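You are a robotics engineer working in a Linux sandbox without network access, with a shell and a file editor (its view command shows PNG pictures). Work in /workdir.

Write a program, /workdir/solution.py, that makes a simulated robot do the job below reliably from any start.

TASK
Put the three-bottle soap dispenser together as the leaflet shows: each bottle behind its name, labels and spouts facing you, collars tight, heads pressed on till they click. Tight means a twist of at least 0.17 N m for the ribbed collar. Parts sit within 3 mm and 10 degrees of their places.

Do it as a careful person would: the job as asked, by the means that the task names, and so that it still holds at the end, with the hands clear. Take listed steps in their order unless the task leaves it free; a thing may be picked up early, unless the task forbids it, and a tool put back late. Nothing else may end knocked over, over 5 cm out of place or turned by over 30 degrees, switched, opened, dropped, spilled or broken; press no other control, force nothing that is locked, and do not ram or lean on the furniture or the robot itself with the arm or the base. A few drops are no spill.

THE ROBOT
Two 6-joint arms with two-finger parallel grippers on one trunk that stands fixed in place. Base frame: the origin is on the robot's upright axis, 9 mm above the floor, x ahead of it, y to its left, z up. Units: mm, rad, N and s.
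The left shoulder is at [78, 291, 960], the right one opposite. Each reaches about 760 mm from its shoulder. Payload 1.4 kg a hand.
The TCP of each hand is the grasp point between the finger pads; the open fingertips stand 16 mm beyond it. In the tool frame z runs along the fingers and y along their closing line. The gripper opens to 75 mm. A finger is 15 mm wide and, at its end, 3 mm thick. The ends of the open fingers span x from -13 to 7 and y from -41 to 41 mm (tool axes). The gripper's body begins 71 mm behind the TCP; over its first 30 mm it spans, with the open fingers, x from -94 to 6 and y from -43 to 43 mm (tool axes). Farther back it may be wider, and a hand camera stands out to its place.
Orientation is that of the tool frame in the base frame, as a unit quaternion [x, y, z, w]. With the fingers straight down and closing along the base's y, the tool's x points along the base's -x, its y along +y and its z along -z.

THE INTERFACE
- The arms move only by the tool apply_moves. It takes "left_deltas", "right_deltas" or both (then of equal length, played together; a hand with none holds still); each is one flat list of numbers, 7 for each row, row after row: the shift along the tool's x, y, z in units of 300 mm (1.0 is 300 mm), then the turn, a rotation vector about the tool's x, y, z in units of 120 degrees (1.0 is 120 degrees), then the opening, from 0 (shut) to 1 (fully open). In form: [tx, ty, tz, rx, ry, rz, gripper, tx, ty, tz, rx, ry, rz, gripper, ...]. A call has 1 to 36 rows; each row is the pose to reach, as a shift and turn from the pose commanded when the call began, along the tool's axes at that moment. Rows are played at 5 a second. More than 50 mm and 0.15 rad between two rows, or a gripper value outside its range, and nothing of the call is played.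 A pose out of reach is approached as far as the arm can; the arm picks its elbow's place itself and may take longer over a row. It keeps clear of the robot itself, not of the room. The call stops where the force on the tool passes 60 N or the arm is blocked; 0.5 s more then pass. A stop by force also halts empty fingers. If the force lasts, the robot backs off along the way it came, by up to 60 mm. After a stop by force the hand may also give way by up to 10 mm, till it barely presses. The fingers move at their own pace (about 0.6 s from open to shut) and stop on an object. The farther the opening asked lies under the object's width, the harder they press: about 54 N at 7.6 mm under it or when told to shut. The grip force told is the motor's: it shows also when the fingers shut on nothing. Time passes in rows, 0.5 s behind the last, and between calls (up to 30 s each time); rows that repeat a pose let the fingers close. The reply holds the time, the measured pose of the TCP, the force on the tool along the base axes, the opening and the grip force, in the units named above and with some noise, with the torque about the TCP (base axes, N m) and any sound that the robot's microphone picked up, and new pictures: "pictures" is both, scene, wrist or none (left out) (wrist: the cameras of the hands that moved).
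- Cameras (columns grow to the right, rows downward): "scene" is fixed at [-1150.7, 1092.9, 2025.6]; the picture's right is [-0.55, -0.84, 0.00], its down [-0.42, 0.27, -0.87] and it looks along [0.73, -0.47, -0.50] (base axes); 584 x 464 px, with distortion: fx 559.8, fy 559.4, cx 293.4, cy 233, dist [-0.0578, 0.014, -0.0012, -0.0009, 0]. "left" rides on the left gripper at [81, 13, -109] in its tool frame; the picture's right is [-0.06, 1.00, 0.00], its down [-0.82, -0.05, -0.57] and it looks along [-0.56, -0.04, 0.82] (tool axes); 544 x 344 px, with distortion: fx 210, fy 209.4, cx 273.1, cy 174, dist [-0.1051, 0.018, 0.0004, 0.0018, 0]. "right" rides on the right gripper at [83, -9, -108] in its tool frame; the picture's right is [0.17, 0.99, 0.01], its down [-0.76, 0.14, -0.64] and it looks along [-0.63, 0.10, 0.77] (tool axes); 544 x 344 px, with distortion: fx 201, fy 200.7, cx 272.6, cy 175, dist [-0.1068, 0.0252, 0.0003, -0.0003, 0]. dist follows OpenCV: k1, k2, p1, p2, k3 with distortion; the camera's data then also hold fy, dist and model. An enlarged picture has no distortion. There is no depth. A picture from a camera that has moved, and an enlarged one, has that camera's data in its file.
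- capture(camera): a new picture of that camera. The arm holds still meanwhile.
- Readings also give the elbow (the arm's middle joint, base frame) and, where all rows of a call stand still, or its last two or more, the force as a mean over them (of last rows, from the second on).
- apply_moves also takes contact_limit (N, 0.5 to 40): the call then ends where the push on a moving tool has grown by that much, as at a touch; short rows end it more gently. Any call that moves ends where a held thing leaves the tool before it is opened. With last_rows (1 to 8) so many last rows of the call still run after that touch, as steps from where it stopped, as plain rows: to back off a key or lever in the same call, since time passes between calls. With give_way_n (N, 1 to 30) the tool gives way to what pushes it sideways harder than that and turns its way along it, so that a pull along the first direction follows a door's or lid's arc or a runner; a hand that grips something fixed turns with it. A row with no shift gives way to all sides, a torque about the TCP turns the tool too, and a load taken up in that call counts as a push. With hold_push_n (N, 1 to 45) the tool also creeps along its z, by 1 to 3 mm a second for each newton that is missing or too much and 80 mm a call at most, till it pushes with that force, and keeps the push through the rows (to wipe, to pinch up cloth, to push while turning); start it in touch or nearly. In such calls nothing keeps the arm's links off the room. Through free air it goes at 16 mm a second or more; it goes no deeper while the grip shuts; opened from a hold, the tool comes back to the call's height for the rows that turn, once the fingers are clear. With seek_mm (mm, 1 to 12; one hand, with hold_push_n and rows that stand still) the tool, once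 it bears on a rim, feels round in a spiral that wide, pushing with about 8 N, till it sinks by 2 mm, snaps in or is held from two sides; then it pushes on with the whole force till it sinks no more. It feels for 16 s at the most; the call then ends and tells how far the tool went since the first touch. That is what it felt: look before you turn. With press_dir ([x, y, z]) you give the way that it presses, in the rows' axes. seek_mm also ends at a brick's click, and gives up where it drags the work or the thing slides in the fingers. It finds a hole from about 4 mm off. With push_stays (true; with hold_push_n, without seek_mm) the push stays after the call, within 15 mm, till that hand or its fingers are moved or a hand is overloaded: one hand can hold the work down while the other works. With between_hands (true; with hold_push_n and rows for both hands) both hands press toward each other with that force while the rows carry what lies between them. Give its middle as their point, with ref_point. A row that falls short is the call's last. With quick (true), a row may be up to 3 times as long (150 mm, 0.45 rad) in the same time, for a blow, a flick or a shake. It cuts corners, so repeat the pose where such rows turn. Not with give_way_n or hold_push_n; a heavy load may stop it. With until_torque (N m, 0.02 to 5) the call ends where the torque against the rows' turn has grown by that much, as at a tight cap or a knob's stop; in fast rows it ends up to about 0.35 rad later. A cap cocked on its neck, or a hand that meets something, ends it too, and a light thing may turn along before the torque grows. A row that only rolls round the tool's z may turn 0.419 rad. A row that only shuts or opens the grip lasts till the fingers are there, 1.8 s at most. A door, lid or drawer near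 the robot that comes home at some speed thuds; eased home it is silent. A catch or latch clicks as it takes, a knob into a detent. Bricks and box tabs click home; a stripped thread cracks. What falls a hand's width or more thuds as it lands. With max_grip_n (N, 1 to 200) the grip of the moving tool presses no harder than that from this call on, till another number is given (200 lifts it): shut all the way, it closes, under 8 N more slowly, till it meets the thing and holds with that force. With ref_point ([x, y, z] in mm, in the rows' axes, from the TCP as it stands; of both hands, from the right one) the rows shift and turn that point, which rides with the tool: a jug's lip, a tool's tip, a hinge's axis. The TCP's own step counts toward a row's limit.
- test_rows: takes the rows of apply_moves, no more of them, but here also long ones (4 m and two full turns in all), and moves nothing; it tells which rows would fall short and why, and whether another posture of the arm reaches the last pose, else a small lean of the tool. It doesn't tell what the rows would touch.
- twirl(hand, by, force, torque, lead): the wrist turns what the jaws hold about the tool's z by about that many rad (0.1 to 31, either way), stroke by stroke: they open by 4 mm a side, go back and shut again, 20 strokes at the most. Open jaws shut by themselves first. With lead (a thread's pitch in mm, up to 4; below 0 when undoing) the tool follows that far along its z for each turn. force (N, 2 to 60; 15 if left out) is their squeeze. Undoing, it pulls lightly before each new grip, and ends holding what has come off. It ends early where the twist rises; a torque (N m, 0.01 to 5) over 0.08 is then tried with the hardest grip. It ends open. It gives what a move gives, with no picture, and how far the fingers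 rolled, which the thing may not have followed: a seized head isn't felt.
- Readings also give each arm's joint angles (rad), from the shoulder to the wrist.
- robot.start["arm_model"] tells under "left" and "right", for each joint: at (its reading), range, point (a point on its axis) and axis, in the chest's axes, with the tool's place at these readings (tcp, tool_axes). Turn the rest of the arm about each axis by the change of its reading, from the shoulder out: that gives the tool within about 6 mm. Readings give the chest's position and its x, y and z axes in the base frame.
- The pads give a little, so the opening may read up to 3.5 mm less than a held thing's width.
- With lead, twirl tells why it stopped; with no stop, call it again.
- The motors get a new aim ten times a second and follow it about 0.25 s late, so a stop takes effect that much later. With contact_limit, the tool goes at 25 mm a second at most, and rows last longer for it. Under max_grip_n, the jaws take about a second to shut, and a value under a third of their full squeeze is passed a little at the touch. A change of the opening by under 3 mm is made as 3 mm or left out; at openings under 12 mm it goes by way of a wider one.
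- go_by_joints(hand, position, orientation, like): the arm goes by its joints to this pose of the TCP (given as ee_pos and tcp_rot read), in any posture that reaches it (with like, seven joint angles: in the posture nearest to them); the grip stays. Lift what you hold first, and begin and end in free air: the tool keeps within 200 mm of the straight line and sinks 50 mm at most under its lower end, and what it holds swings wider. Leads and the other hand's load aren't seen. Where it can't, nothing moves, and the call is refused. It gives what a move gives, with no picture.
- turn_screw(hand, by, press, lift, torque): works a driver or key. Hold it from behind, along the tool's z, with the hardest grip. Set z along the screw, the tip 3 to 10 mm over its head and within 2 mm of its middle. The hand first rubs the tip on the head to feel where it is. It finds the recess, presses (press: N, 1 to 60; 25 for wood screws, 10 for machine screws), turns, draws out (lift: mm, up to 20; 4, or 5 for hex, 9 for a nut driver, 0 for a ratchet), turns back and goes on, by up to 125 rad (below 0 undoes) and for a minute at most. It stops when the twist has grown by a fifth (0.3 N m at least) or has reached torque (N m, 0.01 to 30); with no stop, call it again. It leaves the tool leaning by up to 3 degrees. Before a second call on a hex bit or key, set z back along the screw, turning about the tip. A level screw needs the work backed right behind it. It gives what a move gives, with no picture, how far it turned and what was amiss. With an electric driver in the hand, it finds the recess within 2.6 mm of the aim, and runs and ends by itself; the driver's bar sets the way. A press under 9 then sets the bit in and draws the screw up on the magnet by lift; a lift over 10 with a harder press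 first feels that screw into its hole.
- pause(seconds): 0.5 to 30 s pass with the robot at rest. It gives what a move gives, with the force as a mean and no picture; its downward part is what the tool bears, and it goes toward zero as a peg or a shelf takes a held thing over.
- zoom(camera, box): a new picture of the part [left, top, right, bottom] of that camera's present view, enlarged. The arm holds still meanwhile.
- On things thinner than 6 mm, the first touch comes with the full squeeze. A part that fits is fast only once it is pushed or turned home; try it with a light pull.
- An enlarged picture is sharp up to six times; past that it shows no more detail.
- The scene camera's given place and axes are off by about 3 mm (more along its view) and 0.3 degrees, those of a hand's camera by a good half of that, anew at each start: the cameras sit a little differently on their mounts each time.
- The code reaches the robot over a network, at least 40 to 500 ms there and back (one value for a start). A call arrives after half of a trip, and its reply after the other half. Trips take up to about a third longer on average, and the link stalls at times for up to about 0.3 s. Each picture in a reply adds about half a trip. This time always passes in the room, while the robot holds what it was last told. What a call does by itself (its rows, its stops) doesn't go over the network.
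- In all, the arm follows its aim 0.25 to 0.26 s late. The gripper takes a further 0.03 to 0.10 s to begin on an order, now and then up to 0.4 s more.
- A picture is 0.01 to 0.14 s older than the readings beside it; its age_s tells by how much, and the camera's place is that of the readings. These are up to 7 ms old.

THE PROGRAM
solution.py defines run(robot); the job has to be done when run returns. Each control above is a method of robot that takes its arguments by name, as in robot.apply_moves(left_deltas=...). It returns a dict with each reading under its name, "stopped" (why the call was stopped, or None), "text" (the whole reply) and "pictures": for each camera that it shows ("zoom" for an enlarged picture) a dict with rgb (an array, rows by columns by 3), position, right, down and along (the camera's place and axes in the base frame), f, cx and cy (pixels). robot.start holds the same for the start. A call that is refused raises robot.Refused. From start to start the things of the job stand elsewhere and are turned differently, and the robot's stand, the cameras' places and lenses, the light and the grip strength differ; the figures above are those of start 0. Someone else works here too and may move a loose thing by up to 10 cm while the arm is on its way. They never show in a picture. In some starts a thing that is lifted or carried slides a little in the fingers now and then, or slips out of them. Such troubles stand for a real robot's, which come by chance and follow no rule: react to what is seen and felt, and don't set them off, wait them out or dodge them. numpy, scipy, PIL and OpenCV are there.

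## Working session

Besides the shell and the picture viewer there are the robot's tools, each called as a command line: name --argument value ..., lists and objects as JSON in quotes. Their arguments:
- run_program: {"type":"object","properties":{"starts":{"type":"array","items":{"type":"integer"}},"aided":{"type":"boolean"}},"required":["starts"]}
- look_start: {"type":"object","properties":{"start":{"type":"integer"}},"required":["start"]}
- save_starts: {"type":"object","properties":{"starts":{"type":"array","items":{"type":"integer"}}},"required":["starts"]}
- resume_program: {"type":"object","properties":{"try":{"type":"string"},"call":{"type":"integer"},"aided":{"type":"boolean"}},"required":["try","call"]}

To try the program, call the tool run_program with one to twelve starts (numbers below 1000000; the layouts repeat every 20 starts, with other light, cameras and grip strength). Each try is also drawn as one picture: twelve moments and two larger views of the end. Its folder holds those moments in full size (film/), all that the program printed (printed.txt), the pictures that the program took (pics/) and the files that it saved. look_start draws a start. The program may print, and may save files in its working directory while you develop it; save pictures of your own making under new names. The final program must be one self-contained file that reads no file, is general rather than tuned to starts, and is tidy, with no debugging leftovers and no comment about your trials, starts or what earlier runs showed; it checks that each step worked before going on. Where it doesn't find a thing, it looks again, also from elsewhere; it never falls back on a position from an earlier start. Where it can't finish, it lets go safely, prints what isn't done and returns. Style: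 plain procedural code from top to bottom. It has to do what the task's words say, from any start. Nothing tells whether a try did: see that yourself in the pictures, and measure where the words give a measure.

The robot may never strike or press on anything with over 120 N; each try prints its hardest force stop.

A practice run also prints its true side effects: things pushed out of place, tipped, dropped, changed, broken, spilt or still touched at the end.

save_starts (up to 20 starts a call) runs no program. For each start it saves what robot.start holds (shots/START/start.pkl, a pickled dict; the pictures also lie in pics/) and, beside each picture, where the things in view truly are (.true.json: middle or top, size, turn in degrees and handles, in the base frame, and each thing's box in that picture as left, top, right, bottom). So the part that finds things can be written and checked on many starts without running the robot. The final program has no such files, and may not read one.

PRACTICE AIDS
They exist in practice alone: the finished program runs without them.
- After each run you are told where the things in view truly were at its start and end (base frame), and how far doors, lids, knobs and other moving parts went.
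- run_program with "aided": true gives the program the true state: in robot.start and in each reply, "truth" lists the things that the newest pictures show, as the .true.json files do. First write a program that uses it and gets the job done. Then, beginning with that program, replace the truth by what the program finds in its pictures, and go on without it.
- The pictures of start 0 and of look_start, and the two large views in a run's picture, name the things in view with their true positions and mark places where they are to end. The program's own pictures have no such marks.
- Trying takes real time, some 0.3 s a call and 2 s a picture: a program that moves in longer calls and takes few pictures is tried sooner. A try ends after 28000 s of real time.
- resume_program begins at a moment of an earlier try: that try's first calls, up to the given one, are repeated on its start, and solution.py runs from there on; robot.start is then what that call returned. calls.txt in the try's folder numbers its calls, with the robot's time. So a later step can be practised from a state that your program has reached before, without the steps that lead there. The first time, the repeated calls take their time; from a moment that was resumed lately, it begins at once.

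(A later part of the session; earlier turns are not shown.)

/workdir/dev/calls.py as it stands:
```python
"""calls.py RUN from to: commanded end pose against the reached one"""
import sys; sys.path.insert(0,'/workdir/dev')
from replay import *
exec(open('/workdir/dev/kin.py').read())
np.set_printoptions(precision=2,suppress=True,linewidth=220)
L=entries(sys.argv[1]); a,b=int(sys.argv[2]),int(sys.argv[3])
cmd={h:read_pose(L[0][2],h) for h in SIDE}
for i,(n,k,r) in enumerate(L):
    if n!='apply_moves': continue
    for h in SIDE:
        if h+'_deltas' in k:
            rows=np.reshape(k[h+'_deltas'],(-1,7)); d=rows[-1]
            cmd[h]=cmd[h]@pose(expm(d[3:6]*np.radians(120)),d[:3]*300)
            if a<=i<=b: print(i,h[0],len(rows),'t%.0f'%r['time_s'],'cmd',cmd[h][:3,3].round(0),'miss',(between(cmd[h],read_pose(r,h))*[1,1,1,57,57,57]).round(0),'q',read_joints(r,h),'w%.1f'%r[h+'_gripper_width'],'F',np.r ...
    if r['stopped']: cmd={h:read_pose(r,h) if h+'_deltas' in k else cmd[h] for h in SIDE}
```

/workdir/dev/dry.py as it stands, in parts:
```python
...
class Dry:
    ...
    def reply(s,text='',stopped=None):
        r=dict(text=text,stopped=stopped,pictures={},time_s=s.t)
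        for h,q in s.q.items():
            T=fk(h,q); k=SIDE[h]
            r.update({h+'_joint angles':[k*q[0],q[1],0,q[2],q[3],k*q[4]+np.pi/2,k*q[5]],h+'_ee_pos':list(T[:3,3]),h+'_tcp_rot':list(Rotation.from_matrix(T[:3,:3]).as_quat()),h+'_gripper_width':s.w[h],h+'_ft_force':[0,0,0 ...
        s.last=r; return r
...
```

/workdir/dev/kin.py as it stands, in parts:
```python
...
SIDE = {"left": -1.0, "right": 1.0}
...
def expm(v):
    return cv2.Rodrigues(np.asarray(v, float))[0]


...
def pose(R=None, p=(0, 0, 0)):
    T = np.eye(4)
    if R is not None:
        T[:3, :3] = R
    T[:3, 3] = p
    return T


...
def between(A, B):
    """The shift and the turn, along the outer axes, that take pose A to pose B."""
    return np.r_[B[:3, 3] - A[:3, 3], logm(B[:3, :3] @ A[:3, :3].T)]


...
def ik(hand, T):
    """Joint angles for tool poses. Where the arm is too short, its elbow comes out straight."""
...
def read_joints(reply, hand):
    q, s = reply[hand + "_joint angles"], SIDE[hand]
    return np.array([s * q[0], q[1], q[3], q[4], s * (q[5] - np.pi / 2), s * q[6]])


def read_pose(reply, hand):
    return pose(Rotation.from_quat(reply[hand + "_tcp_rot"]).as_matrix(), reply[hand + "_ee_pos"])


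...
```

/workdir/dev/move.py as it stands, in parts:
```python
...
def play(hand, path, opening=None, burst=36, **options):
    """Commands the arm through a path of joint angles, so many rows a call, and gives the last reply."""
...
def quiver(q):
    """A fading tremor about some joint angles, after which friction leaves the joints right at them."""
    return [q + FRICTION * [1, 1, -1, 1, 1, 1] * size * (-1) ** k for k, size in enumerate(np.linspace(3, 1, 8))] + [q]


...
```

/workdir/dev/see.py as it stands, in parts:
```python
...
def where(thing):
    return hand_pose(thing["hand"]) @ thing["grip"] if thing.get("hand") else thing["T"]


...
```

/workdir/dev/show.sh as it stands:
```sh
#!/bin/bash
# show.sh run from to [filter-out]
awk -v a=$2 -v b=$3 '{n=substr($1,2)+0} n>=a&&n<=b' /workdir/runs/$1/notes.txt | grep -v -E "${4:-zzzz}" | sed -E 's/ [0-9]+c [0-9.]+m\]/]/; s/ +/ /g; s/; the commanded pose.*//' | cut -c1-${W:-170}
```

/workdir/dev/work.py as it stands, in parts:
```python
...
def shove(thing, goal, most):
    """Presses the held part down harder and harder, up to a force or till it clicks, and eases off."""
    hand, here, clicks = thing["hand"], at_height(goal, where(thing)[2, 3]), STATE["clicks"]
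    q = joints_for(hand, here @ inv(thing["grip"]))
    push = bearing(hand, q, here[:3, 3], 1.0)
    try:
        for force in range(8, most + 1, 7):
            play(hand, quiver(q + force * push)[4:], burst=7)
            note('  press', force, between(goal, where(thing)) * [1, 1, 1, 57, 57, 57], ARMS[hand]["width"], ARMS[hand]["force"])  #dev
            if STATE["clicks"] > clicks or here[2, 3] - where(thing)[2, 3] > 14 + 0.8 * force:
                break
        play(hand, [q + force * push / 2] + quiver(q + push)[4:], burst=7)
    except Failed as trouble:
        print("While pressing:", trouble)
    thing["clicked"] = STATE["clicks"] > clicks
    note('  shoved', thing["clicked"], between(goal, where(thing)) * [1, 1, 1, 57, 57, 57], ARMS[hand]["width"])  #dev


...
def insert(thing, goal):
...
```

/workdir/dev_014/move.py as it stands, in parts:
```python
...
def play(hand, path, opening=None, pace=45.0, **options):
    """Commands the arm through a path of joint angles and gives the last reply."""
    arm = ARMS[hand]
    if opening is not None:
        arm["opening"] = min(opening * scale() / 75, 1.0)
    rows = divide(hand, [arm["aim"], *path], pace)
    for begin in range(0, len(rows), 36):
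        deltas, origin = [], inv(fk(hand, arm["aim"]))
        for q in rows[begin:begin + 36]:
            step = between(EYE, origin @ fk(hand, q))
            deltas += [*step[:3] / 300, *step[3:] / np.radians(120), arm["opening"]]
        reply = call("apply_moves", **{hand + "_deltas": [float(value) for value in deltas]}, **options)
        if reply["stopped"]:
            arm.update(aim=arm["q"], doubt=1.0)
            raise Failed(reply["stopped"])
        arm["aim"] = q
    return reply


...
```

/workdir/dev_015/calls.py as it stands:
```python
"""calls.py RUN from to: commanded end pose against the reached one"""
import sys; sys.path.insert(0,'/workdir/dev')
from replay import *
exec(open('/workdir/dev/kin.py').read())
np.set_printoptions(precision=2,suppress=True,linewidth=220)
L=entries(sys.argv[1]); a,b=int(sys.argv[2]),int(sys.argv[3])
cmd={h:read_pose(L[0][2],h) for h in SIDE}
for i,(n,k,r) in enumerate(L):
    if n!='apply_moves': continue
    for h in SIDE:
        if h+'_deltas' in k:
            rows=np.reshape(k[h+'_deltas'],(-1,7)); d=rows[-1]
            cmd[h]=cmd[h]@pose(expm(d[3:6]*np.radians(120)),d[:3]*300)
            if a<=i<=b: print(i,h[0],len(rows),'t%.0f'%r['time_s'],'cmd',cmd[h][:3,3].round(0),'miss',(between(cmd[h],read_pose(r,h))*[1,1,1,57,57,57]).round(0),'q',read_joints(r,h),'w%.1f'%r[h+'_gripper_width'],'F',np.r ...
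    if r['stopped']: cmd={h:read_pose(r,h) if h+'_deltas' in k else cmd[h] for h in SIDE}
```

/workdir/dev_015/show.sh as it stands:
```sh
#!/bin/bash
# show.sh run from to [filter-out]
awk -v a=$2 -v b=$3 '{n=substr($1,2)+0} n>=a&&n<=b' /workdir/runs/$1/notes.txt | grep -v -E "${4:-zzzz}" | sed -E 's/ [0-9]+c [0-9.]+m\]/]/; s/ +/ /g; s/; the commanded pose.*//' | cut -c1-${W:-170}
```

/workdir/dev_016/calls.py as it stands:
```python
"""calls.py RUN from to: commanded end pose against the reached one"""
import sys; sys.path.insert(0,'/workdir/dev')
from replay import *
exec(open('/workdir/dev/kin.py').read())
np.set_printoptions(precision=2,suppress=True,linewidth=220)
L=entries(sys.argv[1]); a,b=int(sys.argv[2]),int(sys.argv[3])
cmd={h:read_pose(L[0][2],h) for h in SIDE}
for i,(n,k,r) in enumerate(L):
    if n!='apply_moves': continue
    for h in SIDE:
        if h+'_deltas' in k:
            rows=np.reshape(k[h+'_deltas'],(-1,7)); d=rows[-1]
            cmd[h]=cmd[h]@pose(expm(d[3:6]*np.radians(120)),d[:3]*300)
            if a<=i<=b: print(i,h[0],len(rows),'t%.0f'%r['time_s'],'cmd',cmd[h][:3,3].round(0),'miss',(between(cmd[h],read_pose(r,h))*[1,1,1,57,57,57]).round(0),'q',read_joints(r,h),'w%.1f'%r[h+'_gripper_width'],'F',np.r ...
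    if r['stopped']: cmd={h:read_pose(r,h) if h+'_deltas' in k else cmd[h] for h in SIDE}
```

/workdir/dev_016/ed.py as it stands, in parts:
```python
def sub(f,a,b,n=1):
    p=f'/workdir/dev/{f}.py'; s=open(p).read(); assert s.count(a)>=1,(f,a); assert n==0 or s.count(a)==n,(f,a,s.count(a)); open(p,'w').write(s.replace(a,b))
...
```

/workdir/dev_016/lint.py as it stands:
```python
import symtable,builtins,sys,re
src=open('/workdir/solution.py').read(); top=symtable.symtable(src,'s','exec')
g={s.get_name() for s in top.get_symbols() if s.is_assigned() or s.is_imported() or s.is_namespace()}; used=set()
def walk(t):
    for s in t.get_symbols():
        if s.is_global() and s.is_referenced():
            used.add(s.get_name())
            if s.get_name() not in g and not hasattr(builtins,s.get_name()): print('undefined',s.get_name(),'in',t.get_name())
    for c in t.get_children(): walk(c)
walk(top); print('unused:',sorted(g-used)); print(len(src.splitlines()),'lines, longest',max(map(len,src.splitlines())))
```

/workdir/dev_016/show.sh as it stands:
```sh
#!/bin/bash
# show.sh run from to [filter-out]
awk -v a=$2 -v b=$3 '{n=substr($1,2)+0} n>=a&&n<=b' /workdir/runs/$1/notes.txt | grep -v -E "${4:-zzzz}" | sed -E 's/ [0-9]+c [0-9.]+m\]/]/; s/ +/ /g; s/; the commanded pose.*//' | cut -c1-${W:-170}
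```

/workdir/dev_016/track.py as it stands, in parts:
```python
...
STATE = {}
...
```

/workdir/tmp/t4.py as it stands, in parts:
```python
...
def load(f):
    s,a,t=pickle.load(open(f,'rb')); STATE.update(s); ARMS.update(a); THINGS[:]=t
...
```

```bash
cd /workdir && cat > tmp/b.py <<'E'
import sys,glob; sys.path.insert(0,'/workdir/dev')
import pickle, numpy as np
exec(open('/workdir/dev/kin.py').read())
np.set_printoptions(precision=2,suppress=True,linewidth=220)
def entries(f):
    f=open(f,'rb'); L=[]
    while True:
        try: n,k,r=pickle.load(f)
        except Exception: return L
        r.pop('pictures',None); L.append((n,k,r))
for run in sys.argv[1:]:
    L=entries('runs/%s/log.pkl'%run)
    cmd={h:read_pose(L[0][2],h) for h in SIDE}; hist=[]
    for i,(n,k,r) in enumerate(L):
        if n!='apply_moves': continue
        for h in SIDE:
            if h+'_deltas' in k:
                rows=np.reshape(k[h+'_deltas'],(-1,7))
                Ts=[cmd[h]@pose(expm(d[3:6]*np.radians(120)),d[:3]*300) for d in rows]
                cmd[h]=Ts[-1]
                m=[np.linalg.norm(between(T,read_pose(r,h))[:3]) for T in Ts]
                if m[-1]>130 or 'blocked' in r['text']:
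                    print(run,i,len(rows),np.round(m[-7:]),'dq',ik(h,cmd[h])-read_joints(r,h),'Fz',r[h+'_ft_force'][2],'snap' in r['text'],(r['stopped'] or '')[:18])
        if r['stopped']: cmd={h:read_pose(r,h) if h+'_deltas' in k else cmd[h] for h in SIDE}
E
python3 tmp/b.py 019_start501 019_start514 019_start515 016_start308 016_start314 015_start203 015_start210 013_start1 013_start10 013_start13 013_start15 013_start17 013_start2 013_start3
```

```text
019_start501 608 5 [137. 128. 136. 130. 133.] dq [-0.01  0.18  0.11  0.17  0.01 -0.01] Fz 27.8 True 
019_start501 644 6 [119. 139. 129. 137. 130. 133.] dq [-0.    0.15  0.1   0.2  -0.05 -0.01] Fz 22.4 True 
019_start501 700 6 [126. 146. 135. 144. 137. 140.] dq [ 0.    0.16  0.11  0.2   0.04 -0.01] Fz 25.2 False 
019_start501 701 6 [157. 176. 166. 175. 167. 171.] dq [ 0.    0.2   0.13  0.25  0.05 -0.01] Fz 32.3 False 
019_start501 702 6 [205. 223. 213. 221. 215. 218.] dq [ 0.    0.26  0.16  0.33  0.08 -0.  ] Fz 4.6 True stopped in row 6 (
019_start514 630 6 [146. 169. 158. 167. 160. 163.] dq [ 0.    0.18  0.11  0.28  0.   -0.01] Fz 26.2 False 
019_start514 631 6 [198. 219. 210. 218. 211. 214.] dq [ 0.    0.23  0.15  0.39  0.02 -0.02] Fz 6.2 True stopped in row 6 (
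019_start514 665 6 [112. 140. 127. 137. 129. 133.] dq [ 0.    0.15  0.05  0.23  0.   -0.  ] Fz 21.3 False 
019_start514 666 6 [153. 179. 167. 177. 169. 173.] dq [ 0.    0.2   0.07  0.32 -0.   -0.  ] Fz 26.4 False 
019_start514 667 6 [212. 236. 226. 234. 228. 231.] dq [ 0.    0.25  0.11  0.45  0.   -0.01] Fz 1.1 True stopped in row 6 (
019_start514 720 6 [126. 146. 137. 145. 138. 141.] dq [ 0.    0.15  0.11  0.22  0.03 -0.  ] Fz 24.6 False 
019_start514 721 6 [155. 174. 165. 172. 166. 169.] dq [0.   0.19 0.13 0.27 0.03 0.  ] Fz 29.0 True 
019_start515 573 6 [131. 153. 141. 151. 143. 146.] dq [ 0.    0.16  0.12  0.2  -0.03 -0.01] Fz 27.2 False 
019_start515 574 6 [162. 183. 172. 181. 173. 177.] dq [ 0.    0.2   0.15  0.25 -0.04 -0.01] Fz 32.4 True 
019_start515 611 6 [133. 155. 145. 153. 146. 149.] dq [-0.    0.17  0.1   0.25  0.09 -0.02] Fz 26.3 False 
019_start515 612 6 [165. 185. 176. 183. 177. 180.] dq [-0.    0.2   0.13  0.3   0.11 -0.02] Fz 31.8 True 
019_start515 669 6 [123. 142. 132. 141. 134. 137.] dq [ 0.    0.16  0.1   0.2   0.06 -0.01] Fz 24.9 False 
019_start515 670 6 [151. 170. 161. 168. 162. 165.] dq [ 0.    0.2   0.13  0.25  0.07 -0.01] Fz 32.3 True 
016_start308 729 6 [127. 148. 137. 147. 139. 142.] dq [0.   0.16 0.1  0.22 0.04 0.  ] Fz 24.1 False 
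016_start308 730 6 [157. 177. 167. 175. 168. 171.] dq [0.   0.2  0.13 0.27 0.04 0.  ] Fz 31.0 True 
016_start308 769 6 [134. 155. 145. 154. 147. 150.] dq [0.   0.15 0.11 0.24 0.14 0.  ] Fz 26.3 False 
016_start308 770 6 [166. 187. 177. 185. 179. 182.] dq [0.   0.19 0.13 0.3  0.17 0.01] Fz 29.8 True 
016_start314 639 6 [113. 137. 125. 135. 127. 130.] dq [-0.    0.14  0.09  0.2   0.02  0.  ] Fz 21.1 False 
016_start314 666 6 [147. 170. 159. 168. 161. 164.] dq [-0.    0.17  0.12  0.26  0.02  0.  ] Fz 26.1 False 
016_start314 667 6 [197. 218. 209. 217. 210. 213.] dq [-0.    0.23  0.16  0.36  0.04 -0.  ] Fz 4.8 True stopped in row 6 (
016_start314 753 6 [122. 142. 133. 141. 134. 137.] dq [0.   0.14 0.11 0.21 0.03 0.01] Fz 26.2 True 
015_start203 610 6 [118. 144. 131. 142. 133. 137.] dq [-0.    0.14  0.08  0.22  0.01 -0.  ] Fz 17.0 False 
015_start203 615 6 [120. 146. 133. 144. 135. 139.] dq [-0.    0.14  0.09  0.21  0.01 -0.  ] Fz 19.8 False 
015_start203 616 6 [156. 181. 169. 179. 171. 174.] dq [-0.    0.19  0.11  0.29  0.01  0.  ] Fz 26.5 False 
015_start203 617 6 [211. 234. 223. 232. 225. 228.] dq [-0.    0.25  0.14  0.38  0.01 -0.  ] Fz 1.4 True stopped in row 6 (
015_start203 671 6 [132. 153. 142. 151. 144. 147.] dq [-0.    0.17  0.11  0.22  0.04 -0.  ] Fz 25.1 False 
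015_start203 672 6 [162. 182. 172. 180. 173. 176.] dq [-0.    0.21  0.12  0.28  0.04 -0.  ] Fz 31.4 True 
015_start203 709 6 [127. 148. 138. 146. 140. 142.] dq [-0.    0.17  0.11  0.23  0.01  0.  ] Fz 26.4 False 
015_start203 710 6 [157. 176. 168. 175. 169. 171.] dq [-0.    0.2   0.14  0.28  0.02 -0.  ] Fz 30.8 True 
015_start210 624 6 [128. 151. 139. 149. 141. 144.] dq [-0.    0.16  0.1   0.22 -0.01  0.01] Fz 24.9 False 
015_start210 625 6 [159. 180. 169. 178. 171. 174.] dq [-0.    0.19  0.13  0.28 -0.02  0.  ] Fz 29.0 True 
015_start210 663 6 [137. 159. 151. 158. 153. 155.] dq [-0.    0.16  0.1   0.28 -0.02  0.01] Fz 25.8 False 
015_start210 664 6 [189. 209. 202. 208. 203. 205.] dq [-0.    0.21  0.14  0.4  -0.04  0.01] Fz 4.0 True stopped in row 6 (
013_start1 112 8 [139. 147. 152. 143. 151. 144. 147.] dq [ 0.    0.15  0.1   0.25 -0.01 -0.  ] Fz 23.2 False 
013_start1 113 8 [166. 176. 180. 172. 179. 173. 176.] dq [ 0.    0.19  0.12  0.3  -0.02  0.  ] Fz 29.2 False 
013_start1 114 8 [213. 222. 227. 218. 225. 220. 222.] dq [ 0.    0.25  0.16  0.37 -0.02  0.  ] Fz 6.0 False stopped in row 8 (
013_start10 89 8 [126. 135. 141. 130. 139. 132. 135.] dq [-0.    0.14  0.09  0.19 -0.08 -0.  ] Fz 23.4 False 
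013_start10 90 8 [148. 157. 162. 152. 161. 154. 157.] dq [ 0.    0.17  0.1   0.25 -0.1  -0.  ] Fz 24.4 False 
013_start10 91 8 [177. 187. 193. 183. 191. 185. 187.] dq [-0.    0.2   0.14  0.28 -0.12 -0.  ] Fz 32.0 False 
013_start10 92 8 [226. 235. 240. 231. 239. 233. 235.] dq [-0.    0.27  0.16  0.36 -0.16 -0.  ] Fz 5.3 False stopped in row 8 (
013_start13 82 8 [116. 131. 140. 124. 138. 126. 131.] dq [-0.    0.11  0.07  0.21 -0.01  0.  ] Fz 13.1 False 
013_start13 83 8 [157. 172. 181. 165. 178. 167. 172.] dq [ 0.    0.14  0.09  0.28 -0.01 -0.  ] Fz 16.6 False 
013_start13 84 8 [196. 210. 218. 203. 215. 205. 210.] dq [-0.    0.19  0.1   0.36 -0.01 -0.  ] Fz 23.9 False 
013_start13 85 8 [248. 261. 269. 255. 267. 257. 261.] dq [-0.    0.23  0.12  0.48 -0.02 -0.  ] Fz 1.5 True stopped in row 8 (
013_start15 94 8 [146. 155. 160. 151. 159. 153. 155.] dq [ 0.    0.19  0.12  0.21 -0.1  -0.  ] Fz 30.1 False 
013_start15 95 8 [171. 180. 185. 176. 183. 178. 180.] dq [-0.    0.23  0.14  0.24 -0.12 -0.  ] Fz 34.8 False 
013_start15 96 8 [213. 221. 225. 217. 224. 219. 221.] dq [-0.    0.28  0.18  0.3  -0.16  0.  ] Fz 3.4 False stopped in row 8 (
013_start17 71 8 [143. 153. 161. 147. 159. 149. 153.] dq [0.   0.17 0.09 0.23 0.11 0.  ] Fz 23.7 False 
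013_start17 72 8 [168. 178. 186. 172. 183. 174. 178.] dq [0.   0.19 0.12 0.27 0.13 0.  ] Fz 26.2 False 
013_start17 73 8 [218. 230. 237. 224. 235. 226. 230.] dq [0.   0.25 0.15 0.36 0.18 0.  ] Fz 5.1 False stopped in row 8 (
013_start2 84 8 [151. 164. 173. 157. 170. 160. 164.] dq [0.   0.14 0.09 0.27 0.01 0.  ] Fz 17.0 False 
013_start2 85 8 [183. 197. 205. 190. 202. 193. 197.] dq [0.   0.17 0.11 0.34 0.01 0.  ] Fz 21.0 False 
013_start2 86 8 [240. 253. 260. 247. 258. 249. 253.] dq [0.   0.23 0.13 0.47 0.02 0.  ] Fz 0.7 False stopped in row 8 (
013_start3 89 8 [132. 144. 151. 138. 149. 141. 144.] dq [ 0.    0.13  0.08  0.25 -0.   -0.  ] Fz 16.2 False 
013_start3 90 8 [165. 176. 183. 171. 181. 173. 176.] dq [-0.    0.16  0.11  0.3  -0.    0.  ] Fz 21.2 False 
013_start3 91 8 [194. 205. 211. 200. 209. 202. 205.] dq [-0.    0.18  0.12  0.37 -0.   -0.  ] Fz 24.3 False 
013_start3 92 8 [251. 264. 269. 259. 267. 261. 264.] dq [-0.    0.26  0.14  0.5  -0.01 -0.  ] Fz 4.7 False stopped in row 8 (
```

```bash
cd /workdir && grep CHECKPOINT runs/019_start514/notes.txt | tail -4; cat dev/build.py; python3 - <<'E'
import sys; sys.path.insert(0,'dev')
from ed import *
print(open('dev/ed.py').read())
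E
grep -n "burst" dev/*.py | grep -v "^dev/e"
```

```text
[484 1146s 68c 26.4m] CHECKPOINT STEP left collar
[582 1428s 76c 33.3m] CHECKPOINT STEP right head
[638 1543s 87c 36.3m] CHECKPOINT STEP middle head
[674 1621s 93c 38.7m] CHECKPOINT STEP left head
import sys,base64,zlib,re
final=sys.argv[1]=='final'
mods=['kin','cam','edges','kit','track','plan','move','see','stock','work']+(['fasten','main'] if final else sys.argv[1].split(','))
src=''.join(open(f'/workdir/dev/{m}.py').read() for m in mods)
if final: src=''.join(l for l in src.splitlines(True) if not l.rstrip().endswith('#dev'))
if len(sys.argv)>2: src+='\nCHECKPOINT=%r\n'%base64.b64encode(zlib.compress(open(sys.argv[2],'rb').read()))
open('/workdir/solution.py','w').write(src); compile(src,'s','exec')
def sub(f,a,b,n=1):
    p=f'/workdir/dev/{f}.py'; s=open(p).read(); assert s.count(a)>=1,(f,a); assert n==0 or s.count(a)==n,(f,a,s.count(a)); open(p,'w').write(s.replace(a,b))
def func(f,name,new):
    import re
    p=f'/workdir/dev/{f}.py'; s=open(p).read(); i=s.index(f'\ndef {name}(')+1; m=re.search(r'\n\n\n(?=\S)',s[i:]); j=i+m.start()+1 if m else len(s)
    open(p,'w').write(s[:i]+new.strip('\n')+'\n'+s[j:] if new.strip() else s[:i-2]+s[j:])

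dev/move.py:34:def play(hand, path, opening=None, burst=36, **options):
dev/move.py:40:    for begin in range(0, len(rows), burst):
dev/move.py:42:        for q in rows[begin:begin + burst]:
dev/work.py:140:            play(hand, quiver(q + force * push)[4:], burst=7)
dev/work.py:144:        play(hand, [q + force * push / 2] + quiver(q + push)[4:], burst=7)
```

```bash
cd /workdir && python3 - <<'E'
import sys; sys.path.insert(0,'dev')
from ed import *
sub('move','def play(hand, path, opening=None, burst=36, **options):\n    """Commands the arm through a path of joint angles, so many rows a call, and gives the last reply."""','def play(hand, path, opening=None, **options):\n    """Commands the arm through a path of joint angles, and gives the last reply."""')
sub('move','range(0, len(rows), burst)','range(0, len(rows), 36)')
sub('move','rows[begin:begin + burst]','rows[begin:begin + 36]')
sub('work','''            play(hand, quiver(q + force * push)[4:], burst=7)
''','''            # A call that ends in a hard push is taken for a blocked arm.
            kept = min(force, 22)
            play(hand, quiver(q + force * push)[4:] + [q + kept * push])
''')
sub('work','''            if STATE["clicks"] > clicks or here[2, 3] - where(thing)[2, 3] > 14 + 0.8 * force:
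''','''            if "FULL" in globals() and most > 22: continue  #dev
            if STATE["clicks"] > clicks or here[2, 3] - where(thing)[2, 3] > 14 + 0.8 * kept:
''')
sub('work','[q + force * push / 2] + quiver(q + push)[4:], burst=7)','[q + kept * push / 2] + quiver(q + push)[4:])')
open('dev/exp4.py','w').write('\nFULL = 1\n')
E
python3 dev/build.py fasten,harness,main,exp4 runs/019_start514/cp_582.pkl; ls runs/019_start514 | head -30
```

```text
calls.txt
cp_106.pkl
cp_137.pkl
cp_185.pkl
cp_217.pkl
cp_249.pkl
cp_281.pkl
cp_386.pkl
cp_4.pkl
cp_484.pkl
cp_582.pkl
cp_638.pkl
cp_674.pkl
cp_81.pkl
film
film.png
log.pkl
notes.txt
pics
printed.txt
solution.py
```

resume_program --try "019_start514" --call 582 --aided true

```text
start 514: the program ran to its end; ended at 1876 s after 202 calls; force stops 0; side effects: none; picture: runs/020_start514/film.png
truly, at the start (base frame, mm): square shampoo bottle middle [452.0, 312.0, 805.0], turned 78.0 degrees; pump stem middle [633.0, -206.0, 817.0], turned -142.0 degrees; square conditioner bottle middle [447.0, 236.0, 805.0], turned -99.0 degrees; pump stem middle [635.0, -251.0, 817.0], turned -139.0 degrees; square body soap bottle middle [453.0, 386.0, 805.0], turned 176.0 degrees; pump stem middle [637.0, -297.0, 817.0], turned 142.0 degrees; neck plate middle [613.0, 305.0, 761.0], turned 100.0 degrees; ribbed collar middle [525.0, -174.0, 754.0], turned -5.0 degrees; pump head middle [446.0, -189.0, 757.0], turned -138.0 degrees; ribbed collar middle [525.0, -279.0, 754.0], turned -170.0 degrees; pump head middle [442.0, -272.0, 757.0], turned 162.0 degrees; ribbed collar middle [505.0, -340.0, 754.0], turned -164.0 degrees; pump head middle [428.0, -357.0, 757.0], turned 26.0 degrees; dispenser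 holder middle [518.0, 29.0, 809.0], turned -87.0 degrees; dispenser kit board middle [518.0, 29.0, 795.0], turned -87.0 degrees
truly, at the end (base frame, mm): square shampoo bottle middle [515.0, 93.0, 818.0], turned -88.0 degrees; pump stem middle [514.0, 93.0, 842.0], turned -132.0 degrees; square conditioner bottle middle [518.0, 28.0, 818.0], turned -87.0 degrees; pump stem middle [518.0, 28.0, 842.0], turned -59.0 degrees; square body soap bottle middle [520.0, -36.0, 818.0], turned -87.0 degrees; pump stem middle [520.0, -36.0, 842.0], turned 174.0 degrees; neck plate middle [518.0, 29.0, 858.0], turned 93.0 degrees; ribbed collar middle [515.0, 93.0, 873.0], turned -161.0 degrees; pump head middle [504.0, 93.0, 907.0], turned -91.0 degrees; ribbed collar middle [518.0, 28.0, 873.0], turned 49.0 degrees; pump head middle [508.0, 28.0, 907.0], turned -90.0 degrees; ribbed collar middle [520.0, -36.0, 873.0], turned 59.0 degrees; pump head middle [510.0, -37.0, 907.0], turned -86.0 degrees
While pressing: stopped in row 7 (right hand): the arm was blocked; the commanded pose is now the measured one
While pressing: stopped in row 8 (right hand): the arm was blocked; the commanded pose is now the measured one
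Trouble with the left head: the head isn't where it was
While pressing: stopped in row 8 (left hand): the arm was blocked; the commanded pose is now the measured one
The dispenser is put together.
```

```bash
cd /workdir && W=170 bash dev/show.sh 020_start514 0 900 | grep -E "press|TEXT|shoved|PLAN|CONFIRM"; python3 dev/calls.py 020_start514 48 58 | cut -c1-200
```

```text
[0 0s] PLAN head right cost 4.92 lean 0.3 False [ 391.87 -116.55 0.18 -0. -0.02 113.33] [ 60. -115. 0. 0. 0. 50.]
[19 1468s] PLAN head right cost 2.57 lean 0.6 True [ 58.93 -113.14 0. 0. 0. 50. ] [ 68. 0. 158. 0. 0. 0.]
[38 1514s] press 8 [ 0.46 -1.28 6.68 -0.53 -0.32 -0.01] 23.2 [4.7 2. 8. ]
[39 1516s] press 15 [ 2.47 -3. 2.04 -0.9 -0.59 -0.02] 23.2 [-5.3 -1.9 13.2]
[40 1518s] press 22 [ 4.03 -5.82 -1.84 -1.81 -1.14 -0.28] 23.2 [-0.3 0.7 19.5]
[41 1520s] shoved False [-0.05 -0.02 5.2 -0.36 -0.1 0.03] 23.2
[42 1523s] press 8 [ 2.04 -0.34 3.65 -0.28 -0.11 -0.34] 23.2 [-4.5 -2. 5.4]
[43 1525s] press 15 [ 2.21 -3.03 1.58 -0.97 -0.6 0.03] 23.2 [-0.8 0.2 13.4]
[44 1527s] press 22 [ 3.79 -4.97 -2.24 -1.59 -0.98 -0.15] 23.2 [-2.5 -1.1 20.1]
[45 1529s] press 29 [ 2.95 -5.74 -3.11 -1.73 -0.93 -0.21] 23.2 [-3.5 -1.3 19. ]
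[46 1532s] TEXT apply_moves ['heard: snap']
[46 1532s] press 36 [ 5.62 -6.51 -8.34 -2.2 -1.18 -0.41] 23.6 [ 0.6 1.2 21.8]
[47 1536s] press 43 [ 4.81 -6.67 -8.21 -2.3 -1.27 -0.28] 23.6 [ 1.2 0.6 20.2]
[48 1539s] press 50 [ 4.4 -7.16 -8.4 -2.14 -1.14 -0.1 ] 23.6 [-1. -0.9 20.6]
[49 1542s] TEXT apply_moves ['stopped in row 7 (right hand): the arm was blocked
[49 1542s] shoved True [ 0.53 0.83 -3.56 -0.54 -0.6 -0.27] 23.2
[56 1546s] CONFIRM head [ 0.05 -0.37 0.55 1.54 1.51 6.66] quality 0.85
[69 1570s] CONFIRM head [-0.49 -0.44 0.32 1.53 1.13 0.29] quality 0.80
[69 1570s] PLAN head right cost 3.79 lean 0.7 True [ 322.95 -96.57 0.07 0.01 0. -110.78] [ 0. 0. 158. 0. 0. 0.]
[89 1625s] press 8 [ 3.12 -0.77 6.51 -0.58 -0.47 -0.12] 23.2 [-0.1 0.4 6.3]
[90 1627s] press 15 [ 4.26 -3.23 1.32 -1.52 -1.24 -0.17] 23.2 [-2.5 -2.9 12.8]
[91 1629s] press 22 [ 6.57 -5.46 -3.72 -2.07 -1.71 -0.14] 23.2 [-0.7 -0.7 18.7]
[92 1632s] shoved False [ 0.96 0.72 5.09 -0.48 -0.27 -0.05] 23.2
[93 1634s] press 8 [ 1.66 0.1 2.96 -0.56 -0.4 -0.1 ] 23.2 [-1.7 -2.7 8.7]
[94 1636s] press 15 [ 3.32 -2.24 0.28 -0.87 -0.8 -0.2 ] 23.2 [-1.3 -1.5 15.1]
[95 1638s] press 22 [ 5.01 -4.64 -3.82 -1.52 -1.31 -0.21] 23.2 [-3. -1.9 20.6]
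[96 1640s] press 29 [ 5.5 -4.27 -4.67 -1.68 -1.35 -0.23] 23.2 [-3.7 -2.4 19.5]
[97 1643s] TEXT apply_moves ['heard: snap']
[97 1643s] press 36 [ 6.36 -6.33 -10.53 -2.51 -1.87 -0.28] 23.2 [ 2.9 3. 21.5]
[98 1646s] press 43 [ 5.46 -6.89 -11.11 -2.64 -1.97 -0.3 ] 23.2 [-3.3 -2.5 20.3]
[99 1649s] TEXT apply_moves ['stopped in row 8 (right hand): the arm was blocked
[99 1649s] shoved True [ 0.44 2.33 -3.06 -0.46 -0.68 -0.6 ] 23.2
[106 1653s] CONFIRM head [ 0.38 -0.37 0.91 1.58 1.24 8.33] quality 0.74
[119 1680s] CONFIRM head [ 0.3 0.57 0.61 1.83 1.01 -7.43] quality 0.81
[132 1704s] CONFIRM head [ 0.29 0.47 0.74 2.13 0.61 -2.05] quality 0.82
[132 1704s] PLAN head right cost 3.44 lean 0.3 False [233.46 -78.66 0.14 0.01 -0. -50.49] [ 120. -115. 0. 0. 0. -30.]
[152 1748s] PLAN head left cost 1.47 lean 0.5 True [ 119.84 -112.77 0. 0. 0. -30. ] [-68. 0. 158. 0. 0. 0.]
[160 1772s] PLAN head left cost 3.32 lean 0.6 True [200.96 -59.23 -0. 0.01 0.01 -14.39] [-68. 0. 158. 0. 0. 0.]
[181 1828s] press 8 [-0.03 -0.83 5.63 -0.5 -0.07 0.17] 22.8 [ 1.1 -0.3 6.6]
[182 1830s] press 15 [-1.28 -3.17 0.17 -1.55 0.34 0.02] 22.8 [ 0.3 -0.5 13. ]
[183 1833s] press 22 [-1.82 -6.51 -4.7 -2.06 0.57 -0.1 ] 22.8 [ 0.3 -0.3 19. ]
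[184 1835s] shoved False [-0.67 -0.65 5.47 -0.5 0.22 -0. ] 22.8
[185 1837s] press 8 [-0.83 -1.17 2.48 -0.42 0.08 0.09] 22.8 [-0.1 -0.8 8.8]
[186 1840s] press 15 [-0.91 -3.89 -0.32 -1.19 0.25 -0.02] 22.8 [ 1.1 -2.2 14.4]
[187 1842s] press 22 [-1.78 -6.75 -5.26 -2.06 0.56 -0.11] 22.8 [-0.1 0.6 19.1]
[188 1844s] press 29 [-1.24 -7.53 -5.96 -2.22 0.51 -0.32] 22.8 [-0.8 1.9 19.4]
[189 1847s] TEXT apply_moves ['heard: snap']
[189 1847s] press 36 [-1.57 -7.21 -9.57 -2.5 0.59 -0.2 ] 22.8 [ 0.1 0.1 18.7]
[190 1850s] press 43 [ -1.86 -8.42 -10.69 -2.77 0.81 -0.13] 22.8 [ 1.1 -0.7 18.5]
[191 1854s] press 50 [ -0.76 -8.23 -10.42 -2.83 0.61 -0.24] 22.8 [ 0. 0.5 18.5]
[192 1856s] TEXT apply_moves ['stopped in row 8 (left hand): the arm was blocked
[192 1856s] shoved True [ 4.05 1.84 -5.56 -0.57 -0.53 -0.35] 22.8
[199 1861s] CONFIRM head [ 0.87 0.57 0.74 2.83 -1.59 -3.57] quality 0.76
48 r 14 t1539 cmd [437. -89. 816.] miss [ 77.  43.  90.  12. -21.   0.] q [ 0.5   0.69  1.22  0.71 -0.06 -0.1 ] w23.6 F [-1. -1. 21.] Tz -0.01 
49 r 16 t1542 cmd [437. -89. 816.] miss [ 84.  47.  94.  12. -23.   0.] q [ 0.5   0.7   1.2   0.69 -0.05 -0.1 ] w23.2 F [2. 1. 5.] Tz 0.1 stopped in row 7 (right hand): the arm was blocked; the comman
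50 r 2 t1543 cmd [521. -42. 910.] miss [ 2. -0.  2.  0. -0. -0.] q [ 0.5   0.7   1.2   0.69 -0.05 -0.1 ] w23.2 F [-0. -0.  4.] Tz 0.0 
51 r 3 t1544 cmd [521. -42. 910.] miss [-6. -4. -4. -1.  2. -0.] q [ 0.5   0.7   1.2   0.72 -0.05 -0.1 ] w36.4 F [1. 0. 2.] Tz 0.05 
52 r 5 t1546 cmd [515. -47. 944.] miss [-10.  -7. -11.  -2.   3.  -0.] q [ 0.5   0.72  1.04  0.94 -0.05 -0.1 ] w36.4 F [-6. -3. -2.] Tz 0.0 
57 l 14 t1552 cmd [ 401.   80. 1019.] miss [ 0.  1. 10. -1. -1.  0.] q [-0.48 -0.13  2.02  0.31  0.29  0.27] w75.2 F [ 3. -1.  1.] Tz 0.03 
58 r 15 t1556 cmd [519. -41. 956.] miss [-11.  -7. -20.  -3.   4.  -0.] q [ 0.51  0.59  1.29  0.68 -0.   -0.02] w41.2 F [-5. -3. -2.] Tz 0.04 
```

```bash
cd /workdir && cp -r dev dev_020 && python3 dev/build.py final && python3 dev/lint.py && awk '{l=length($0); if(l>120)a++; if(l>130)b++; if(l>140)c++; if(l>150)d++} END{print a,b,c,d}' solution.py && cat dev/cam.py dev/edges.py dev/kit.py
```

```text
unused: ['run']
1794 lines, longest 167
80 52 21 6


def camera_pose(picture):
    R = np.array([picture["right"], picture["down"], picture["along"]], float).T
    u, _, vt = np.linalg.svd(R)
    return pose(u @ vt, picture["position"])


def to_pixels(picture, points):
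    """Pixels of points that are given in the camera's axes."""
    z = np.maximum(points[..., 2], 1.0)
    x, y = points[..., 0] / z, points[..., 1] / z
    if picture.get("dist") is not None:
        k1, k2, p1, p2, k3 = picture["dist"]
        r2 = np.minimum(x * x + y * y, 6.0)
        k = 1 + r2 * (k1 + r2 * (k2 + r2 * k3))
        x, y = x * k + 2 * p1 * x * y + p2 * (r2 + 2 * x * x), y * k + p1 * (r2 + 2 * y * y) + 2 * p2 * x * y
    return np.stack([picture["f"] * x + picture["cx"], picture.get("fy", picture["f"]) * y + picture["cy"]], -1)


def box(x0, x1, y0, y1, z0, z1, rounding=0.0, edges="all"):
    return {"kind": "box", "low": np.array([x0, y0, z0], float), "high": np.array([x1, y1, z1], float), "rounding": rounding, "edges": edges}


def rod(radius, z0, z1, x=0.0, rounding=0.0, edges="all"):
    return {"kind": "rod", "low": np.array([x - radius, -radius, z0], float), "high": np.array([x + radius, radius, z1], float), "rounding": rounding, "edges": edges}


def hole(radius, z, x=0.0):
    return dict(rod(radius, z, z, x), kind="hole")


def stroke(start, end, outward):
    return {"kind": "stroke", "low": np.array(start, float), "high": np.array(end, float), "outward": outward, "rounding": 0.0, "edges": "outline"}


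def unit(v):
    return v / np.maximum(np.linalg.norm(v, axis=-1, keepdims=True), 1e-9)


def spread(low, high, step):
    n = int(np.clip(round((high - low) / step + 0.013), 1, 90))
    return low + (high - low) * (np.arange(n) + 0.5) / n


def shape_edges(shape, eye, step):
    """Points on the edges that a shape turns to the eye, their outward normals, and which are on its outline."""
    r = shape["rounding"] * np.ones(3)
    low, high = shape["low"] + r, shape["high"] - r
    middle, axes = (low + high) / 2, np.eye(3)
    runs = []
    if shape["kind"] == "stroke":
        points = low + spread(0, np.linalg.norm(high - low), step)[:, None] * unit(high - low)
        return points, 0 * points + shape["outward"], 0 * points + unit(high - low), np.ones(len(points), bool)
    if shape["kind"] == "box":
        for a in range(3):
            b, c = (a + 1) % 3, (a + 2) % 3
            if high[a] - low[a] < 3:
                continue
            along = spread(low[a], high[a], step)
            for sb in (-1, 1):
                for sc in (-1, 1):
                    p = np.tile(middle + (sb * axes[b] + sc * axes[c]) * (high - middle), (len(along), 1))
                    p[:, a] = along
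                    runs.append((p, sb * axes[b], sc * axes[c]))
    else:
        radius = high[1]
        angle = spread(0, 2 * np.pi, min(step / radius, 0.5))
        radial = np.stack([np.cos(angle), np.sin(angle), 0 * angle], 1)
        runs.append(([middle[0], 0, high[2]] + radius * radial, axes[2], radial))
        if shape["kind"] == "rod":
            runs.append(([middle[0], 0, low[2]] + radius * radial, -axes[2], radial))
            flat = (eye - middle) * [1, 1, 0]
            swing = np.arccos(min(1.0, radius / max(np.linalg.norm(flat), 1e-6)))
            z = spread(low[2], high[2], step)
            for sign in (-1, 1):
                normal = rot(2, sign * swing) @ unit(flat)
                p = [middle[0], 0, 0] + radius * normal + z[:, None] * axes[2]
                runs.append((p, rot(2, 0.7) @ normal, rot(2, -0.7) @ normal))
    points, first, second = (np.concatenate([np.broadcast_to(run[k], run[0].shape) for run in runs]) for k in range(3))
    sight = unit(eye - points)
    one, two = (first * sight).sum(1), (second * sight).sum(1)
    outline = (one > 0) != (two > 0)
    keep = outline | ((one > 0) & (shape["edges"] == "all") & (r[0] < 0.6))
    if shape["kind"] == "hole":
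        keep, outline = one > 0, np.zeros(len(one), bool)
    normals = unit(np.cross(np.cross(first, second), sight))
    normals *= np.where((normals * (first + second)).sum(1) < 0, -1, 1)[:, None]
    tangents = unit(np.cross(first, second))
    return (points + r * unit(r * normals))[keep], normals[keep], tangents[keep], outline[keep]


def blocked(shape, eye, points):
    """Which points the shape hides from the eye."""
    shrink = 0.25 + 0.6 * np.asarray(shape["rounding"])
    low, high = shape["low"] + shrink, shape["high"] - shrink
    if shape["kind"] in ("hole", "stroke") or (high <= low).any():
        return np.zeros(len(points), bool)
    ray = points - eye
    ray = np.where(np.abs(ray) < 1e-6, 1e-6, ray)
    a, b = (low - eye) / ray, (high - eye) / ray
    enter, leave = np.minimum(a, b).max(1), np.maximum(a, b).min(1)
    if shape["kind"] == "rod":
        offset = eye[:2] - (low + high)[:2] / 2
        square = (ray[:, :2] ** 2).sum(1)
        nearest = -(ray[:, :2] @ offset) / square
        half = np.sqrt(np.maximum(nearest ** 2 - (offset @ offset - high[1] ** 2) / square, 0))
        enter, leave = np.maximum(enter, nearest - half), np.minimum(leave, nearest + half)
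    return (enter < leave) & (enter < 1) & (leave > 0)


def hidden(things, eye, points):
    out = np.zeros(len(points), bool)
    for shapes, T in things:
        back = inv(T)
        e, p = apply(back, eye), apply(back, points)
        for shape in shapes:
            out |= blocked(shape, e, p)
    return out


def sample(image, pixels):
    pixels = np.asarray(pixels, np.float32)
    flat = pixels.reshape(-1, 2)
    pad = -len(flat) % 1000 if len(flat) else 1000
    grid = np.vstack([flat, np.zeros((pad, 2), np.float32)]).reshape(-1, 1000, 2)
    out = cv2.remap(image, grid, None, cv2.INTER_LINEAR, borderMode=cv2.BORDER_REPLICATE)
    return out.reshape((-1,) + image.shape[2:])[:len(flat)].reshape(pixels.shape[:-1] + image.shape[2:])


def project(view, points):
    return to_pixels(view, apply(inv(view["T"]), points))


def in_sight(view, points, others=()):
    local = apply(inv(view["T"]), points)
    pixels = to_pixels(view, local)
    height, width = view["rgb"].shape[:2]
    ok = (local[:, 2] > 20) & (np.hypot(local[:, 0], local[:, 1]) < 2.2 * local[:, 2])
    ok &= (pixels > 4).all(1) & (pixels < [width - 5, height - 5]).all(1)
    ok &= sample(view["mask"], pixels) == 0
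    ok[ok] = ~hidden(others, view["T"][:3, 3], points[ok])
    return ok


def model_edges(view, shapes, T, others, step):
    """The visible edges of a thing, in its own axes."""
    eye = apply(inv(T), view["T"][:3, 3])
    parts = [shape_edges(shape, eye, step) for shape in shapes if shape["edges"]]
    edges = [np.concatenate(column) for column in zip(*parts)]
    ok = in_sight(view, apply(T, edges[0]), [(shapes, T)] + list(others))
    return [column[ok] for column in edges]


def edge_pixels(view, M, edges):
    """Where edges lie in the picture, and their outward normals there; M takes them to the camera's axes."""
    points, normals, tangents, _ = edges
    pixels = to_pixels(view, apply(M, points))
    along = unit(to_pixels(view, apply(M, points + 0.1 * tangents)) - pixels)
    across = along[:, ::-1] * [1, -1]
    outward = to_pixels(view, apply(M, points + 0.1 * normals)) - pixels
    return pixels, across * np.where((across * outward).sum(1) < 0, -1, 1)[:, None]


def find_steps(image, pixels, across, reach, signed=False):
    """The strongest steps of colour across each edge point: their offsets in pixels and their strengths."""
    offsets = np.arange(-reach - 2, reach + 2.1, 0.5)
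    along = across[:, ::-1] * [1, -1]
    grid = pixels[:, None, None] + offsets[None, :, None, None] * across[:, None, None] + np.array([-2, -0.7, 0.7, 2])[:, None] * along[:, None, None]
    values = sample(image, grid).reshape(grid.shape[:3] + (-1 if len(pixels) else 1,))
    profile = values.mean(2)
    slope = (profile[:, 4:] + profile[:, 3:-1] - profile[:, 1:-3] - profile[:, :-4]) / 3
    skew = np.linalg.norm(values[:, 2:-2, 3] - values[:, 2:-2, 0], axis=-1) / 4
    size = np.maximum(-slope[..., 0], 0) if signed else np.linalg.norm(slope, axis=-1)
    a, b, c = size[:, :-2], size[:, 1:-1], size[:, 2:]
    strength = np.where((b > a) & (b >= c), np.maximum(b - 1.5 * skew[:, 1:-1], 0), 0)
    place = offsets[3:-3] + 0.25 * np.clip((a - c) / np.minimum(a - 2 * b + c, -1e-6), -1, 1)
    best = np.argsort(-strength, axis=1)[:, :4]
    return np.take_along_axis(place, best, 1), np.take_along_axis(strength, best, 1)


def fit(jobs, sigma, reaches, x=None):
    """Finds the parameters, with prior widths sigma, that lay the models' edges on the pictures' edges.

    A job names a view, shapes, what hides them, and poses(x): the poses of the camera and of the shapes.
    Gives the parameters, their information matrix and, for each job, the edge points found and looked for.
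    """
    sigma = np.asarray(sigma, float)
    x = np.zeros(len(sigma)) if x is None else np.array(x, float)
    prior = np.diag(sigma ** -2)
    for reach in reaches:
        columns = []
        for number, job in enumerate(jobs):
            camera, T = job["poses"](x)
            view, M = dict(job["view"], T=camera), inv(camera) @ T
            edges = model_edges(view, job["shapes"], T, job.get("others", ()), job.get("step") or 4 * np.linalg.norm(M[:3, 3]) / view["f"])
            if "cue" in job:
                edges = [column[edges[3]] for column in edges]
            pixels, across = edge_pixels(view, M, edges)
            slopes = []
            for nudge in np.diag(sigma * 1e-3):
                camera, T = job["poses"](x + nudge)
                slopes.append(((to_pixels(view, apply(inv(camera) @ T, edges[0])) - pixels) * across).sum(1) / nudge.sum())
            blur = np.hypot(0.45, job.get("slack", 0.08) * view["f"] / np.linalg.norm(apply(M, edges[0]), axis=1))
            steps = find_steps(job.get("cue", view["tone"]), pixels, across, reach, "cue" in job)
            columns.append((np.array(slopes).T, blur, np.full(len(blur), number)) + steps)
        J, blur, owner, place, strength = (np.concatenate(column) for column in zip(*columns))
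        trust = strength ** 2 / (strength ** 2 + 9.0) * (0.6 + 0.4 * strength / np.maximum(strength[:, :1], 1e-6))
        change, index = np.zeros(len(x)), np.arange(len(J))
        for width in (0.7, 0.5, 0.35, 0.25, 0.18, 0.18):
            scale = np.hypot(blur, width * reach)
            misses = place - (J @ change)[:, None]
            weights = trust / (1 + (misses / scale[:, None]) ** 2 / 2) ** 2
            choice = weights.argmax(1)
            weight = weights[index, choice] / (3 * scale) ** 2
            information = J.T @ (J * weight[:, None])
            change = np.linalg.solve(information + prior, J.T @ (weight * place[index, choice]) - prior @ x)
        x = x + change
    good = (np.abs(misses[index, choice]) < 2.2 * blur) & (strength[index, choice] > 1.5)
    return x, information, np.array([(good[owner == k].sum(), (owner == k).sum()) for k in range(len(jobs))])


def shifted(T, x):
    """A pose shifted by x[:3] and turned about its own origin by x[3:], both along the outer axes."""
    return pose(expm(x[3:6]) @ T[:3, :3], T[:3, 3] + x[:3])


# The kit in its own units, which are millimetres but for a common scale that is measured at each start.
# The origin lies on the mat under the holder's middle: x to the right, y to the back, z up.
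PITCH, POST_X = 68.0, 114.0
SEATS = (-PITCH, 0.0, PITCH)
NECK_Z = 136.2
MAT = [box(-440, 440, -164.6, 164.6, -8, 0, edges="outline")]
HOLDER = ([box(-124.2, 124.2, -42, 42, 0, 14.1), box(-97.2, 97.2, -29.3, -25.95, 14.1, 47.7), box(-97.2, 97.2, 25.95, 29.3, 14.1, 47.7)]
          + [box(a, b, -25.95, 25.95, 14.1, 47.7) for a, b in ((-97.2, -93.95), (-42.05, -25.95), (25.95, 42.05), (93.95, 97.2))]
          + [rod(3.9, 14.1, 129.7, x) for x in (-POST_X, POST_X)]
          + [box(x - 29, x + 29, -29.95, -29.85, 23, 39, edges="outline") for x in SEATS])
RACK = [box(225.4, 375, 90.1, 129.9, 104.2, 110.1), box(225.4, 232.7, 90.1, 129.9, 0, 104.2), box(367.7, 375, 90.1, 129.9, 0, 104.2)]
RACK_HOLES = [pose(p=(x, 110.7, 5)) for x in (251.5, 299.8, 348.1)]
SHAPES = {
    "bottle": [box(-25, 25, -25, 25, -0.35, 100.5, (5.8, 5.8, 2.1)), rod(11.5, 100, 122), hole(7.2, 122)],
    "plate": [box(-125, 125, -20, 20, 0, 6)] + [hole(12.85, 6, x) for x in SEATS] + [hole(4.45, 6, x) for x in (-POST_X, POST_X)],
    "stem": [rod(2.5, 0, 66, edges="outline"), rod(6.5, 74, 105.2, edges="outline"), rod(10.95, 105.2, 107.2),
             rod(6.8, 107.2, 127.2, rounding=0.8), rod(3.95, 127.2, 138, rounding=0.8)],
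    "collar": [rod(16.55, 0, 16.2, rounding=0.8), hole(7.3, 16.2)],
    "head": [rod(12.9, 15, 21, rounding=1.7), rod(10.9, 0, 15), box(-3.95, 3.95, -33.9, -8, 14.1, 20, 1.7)],
}
```

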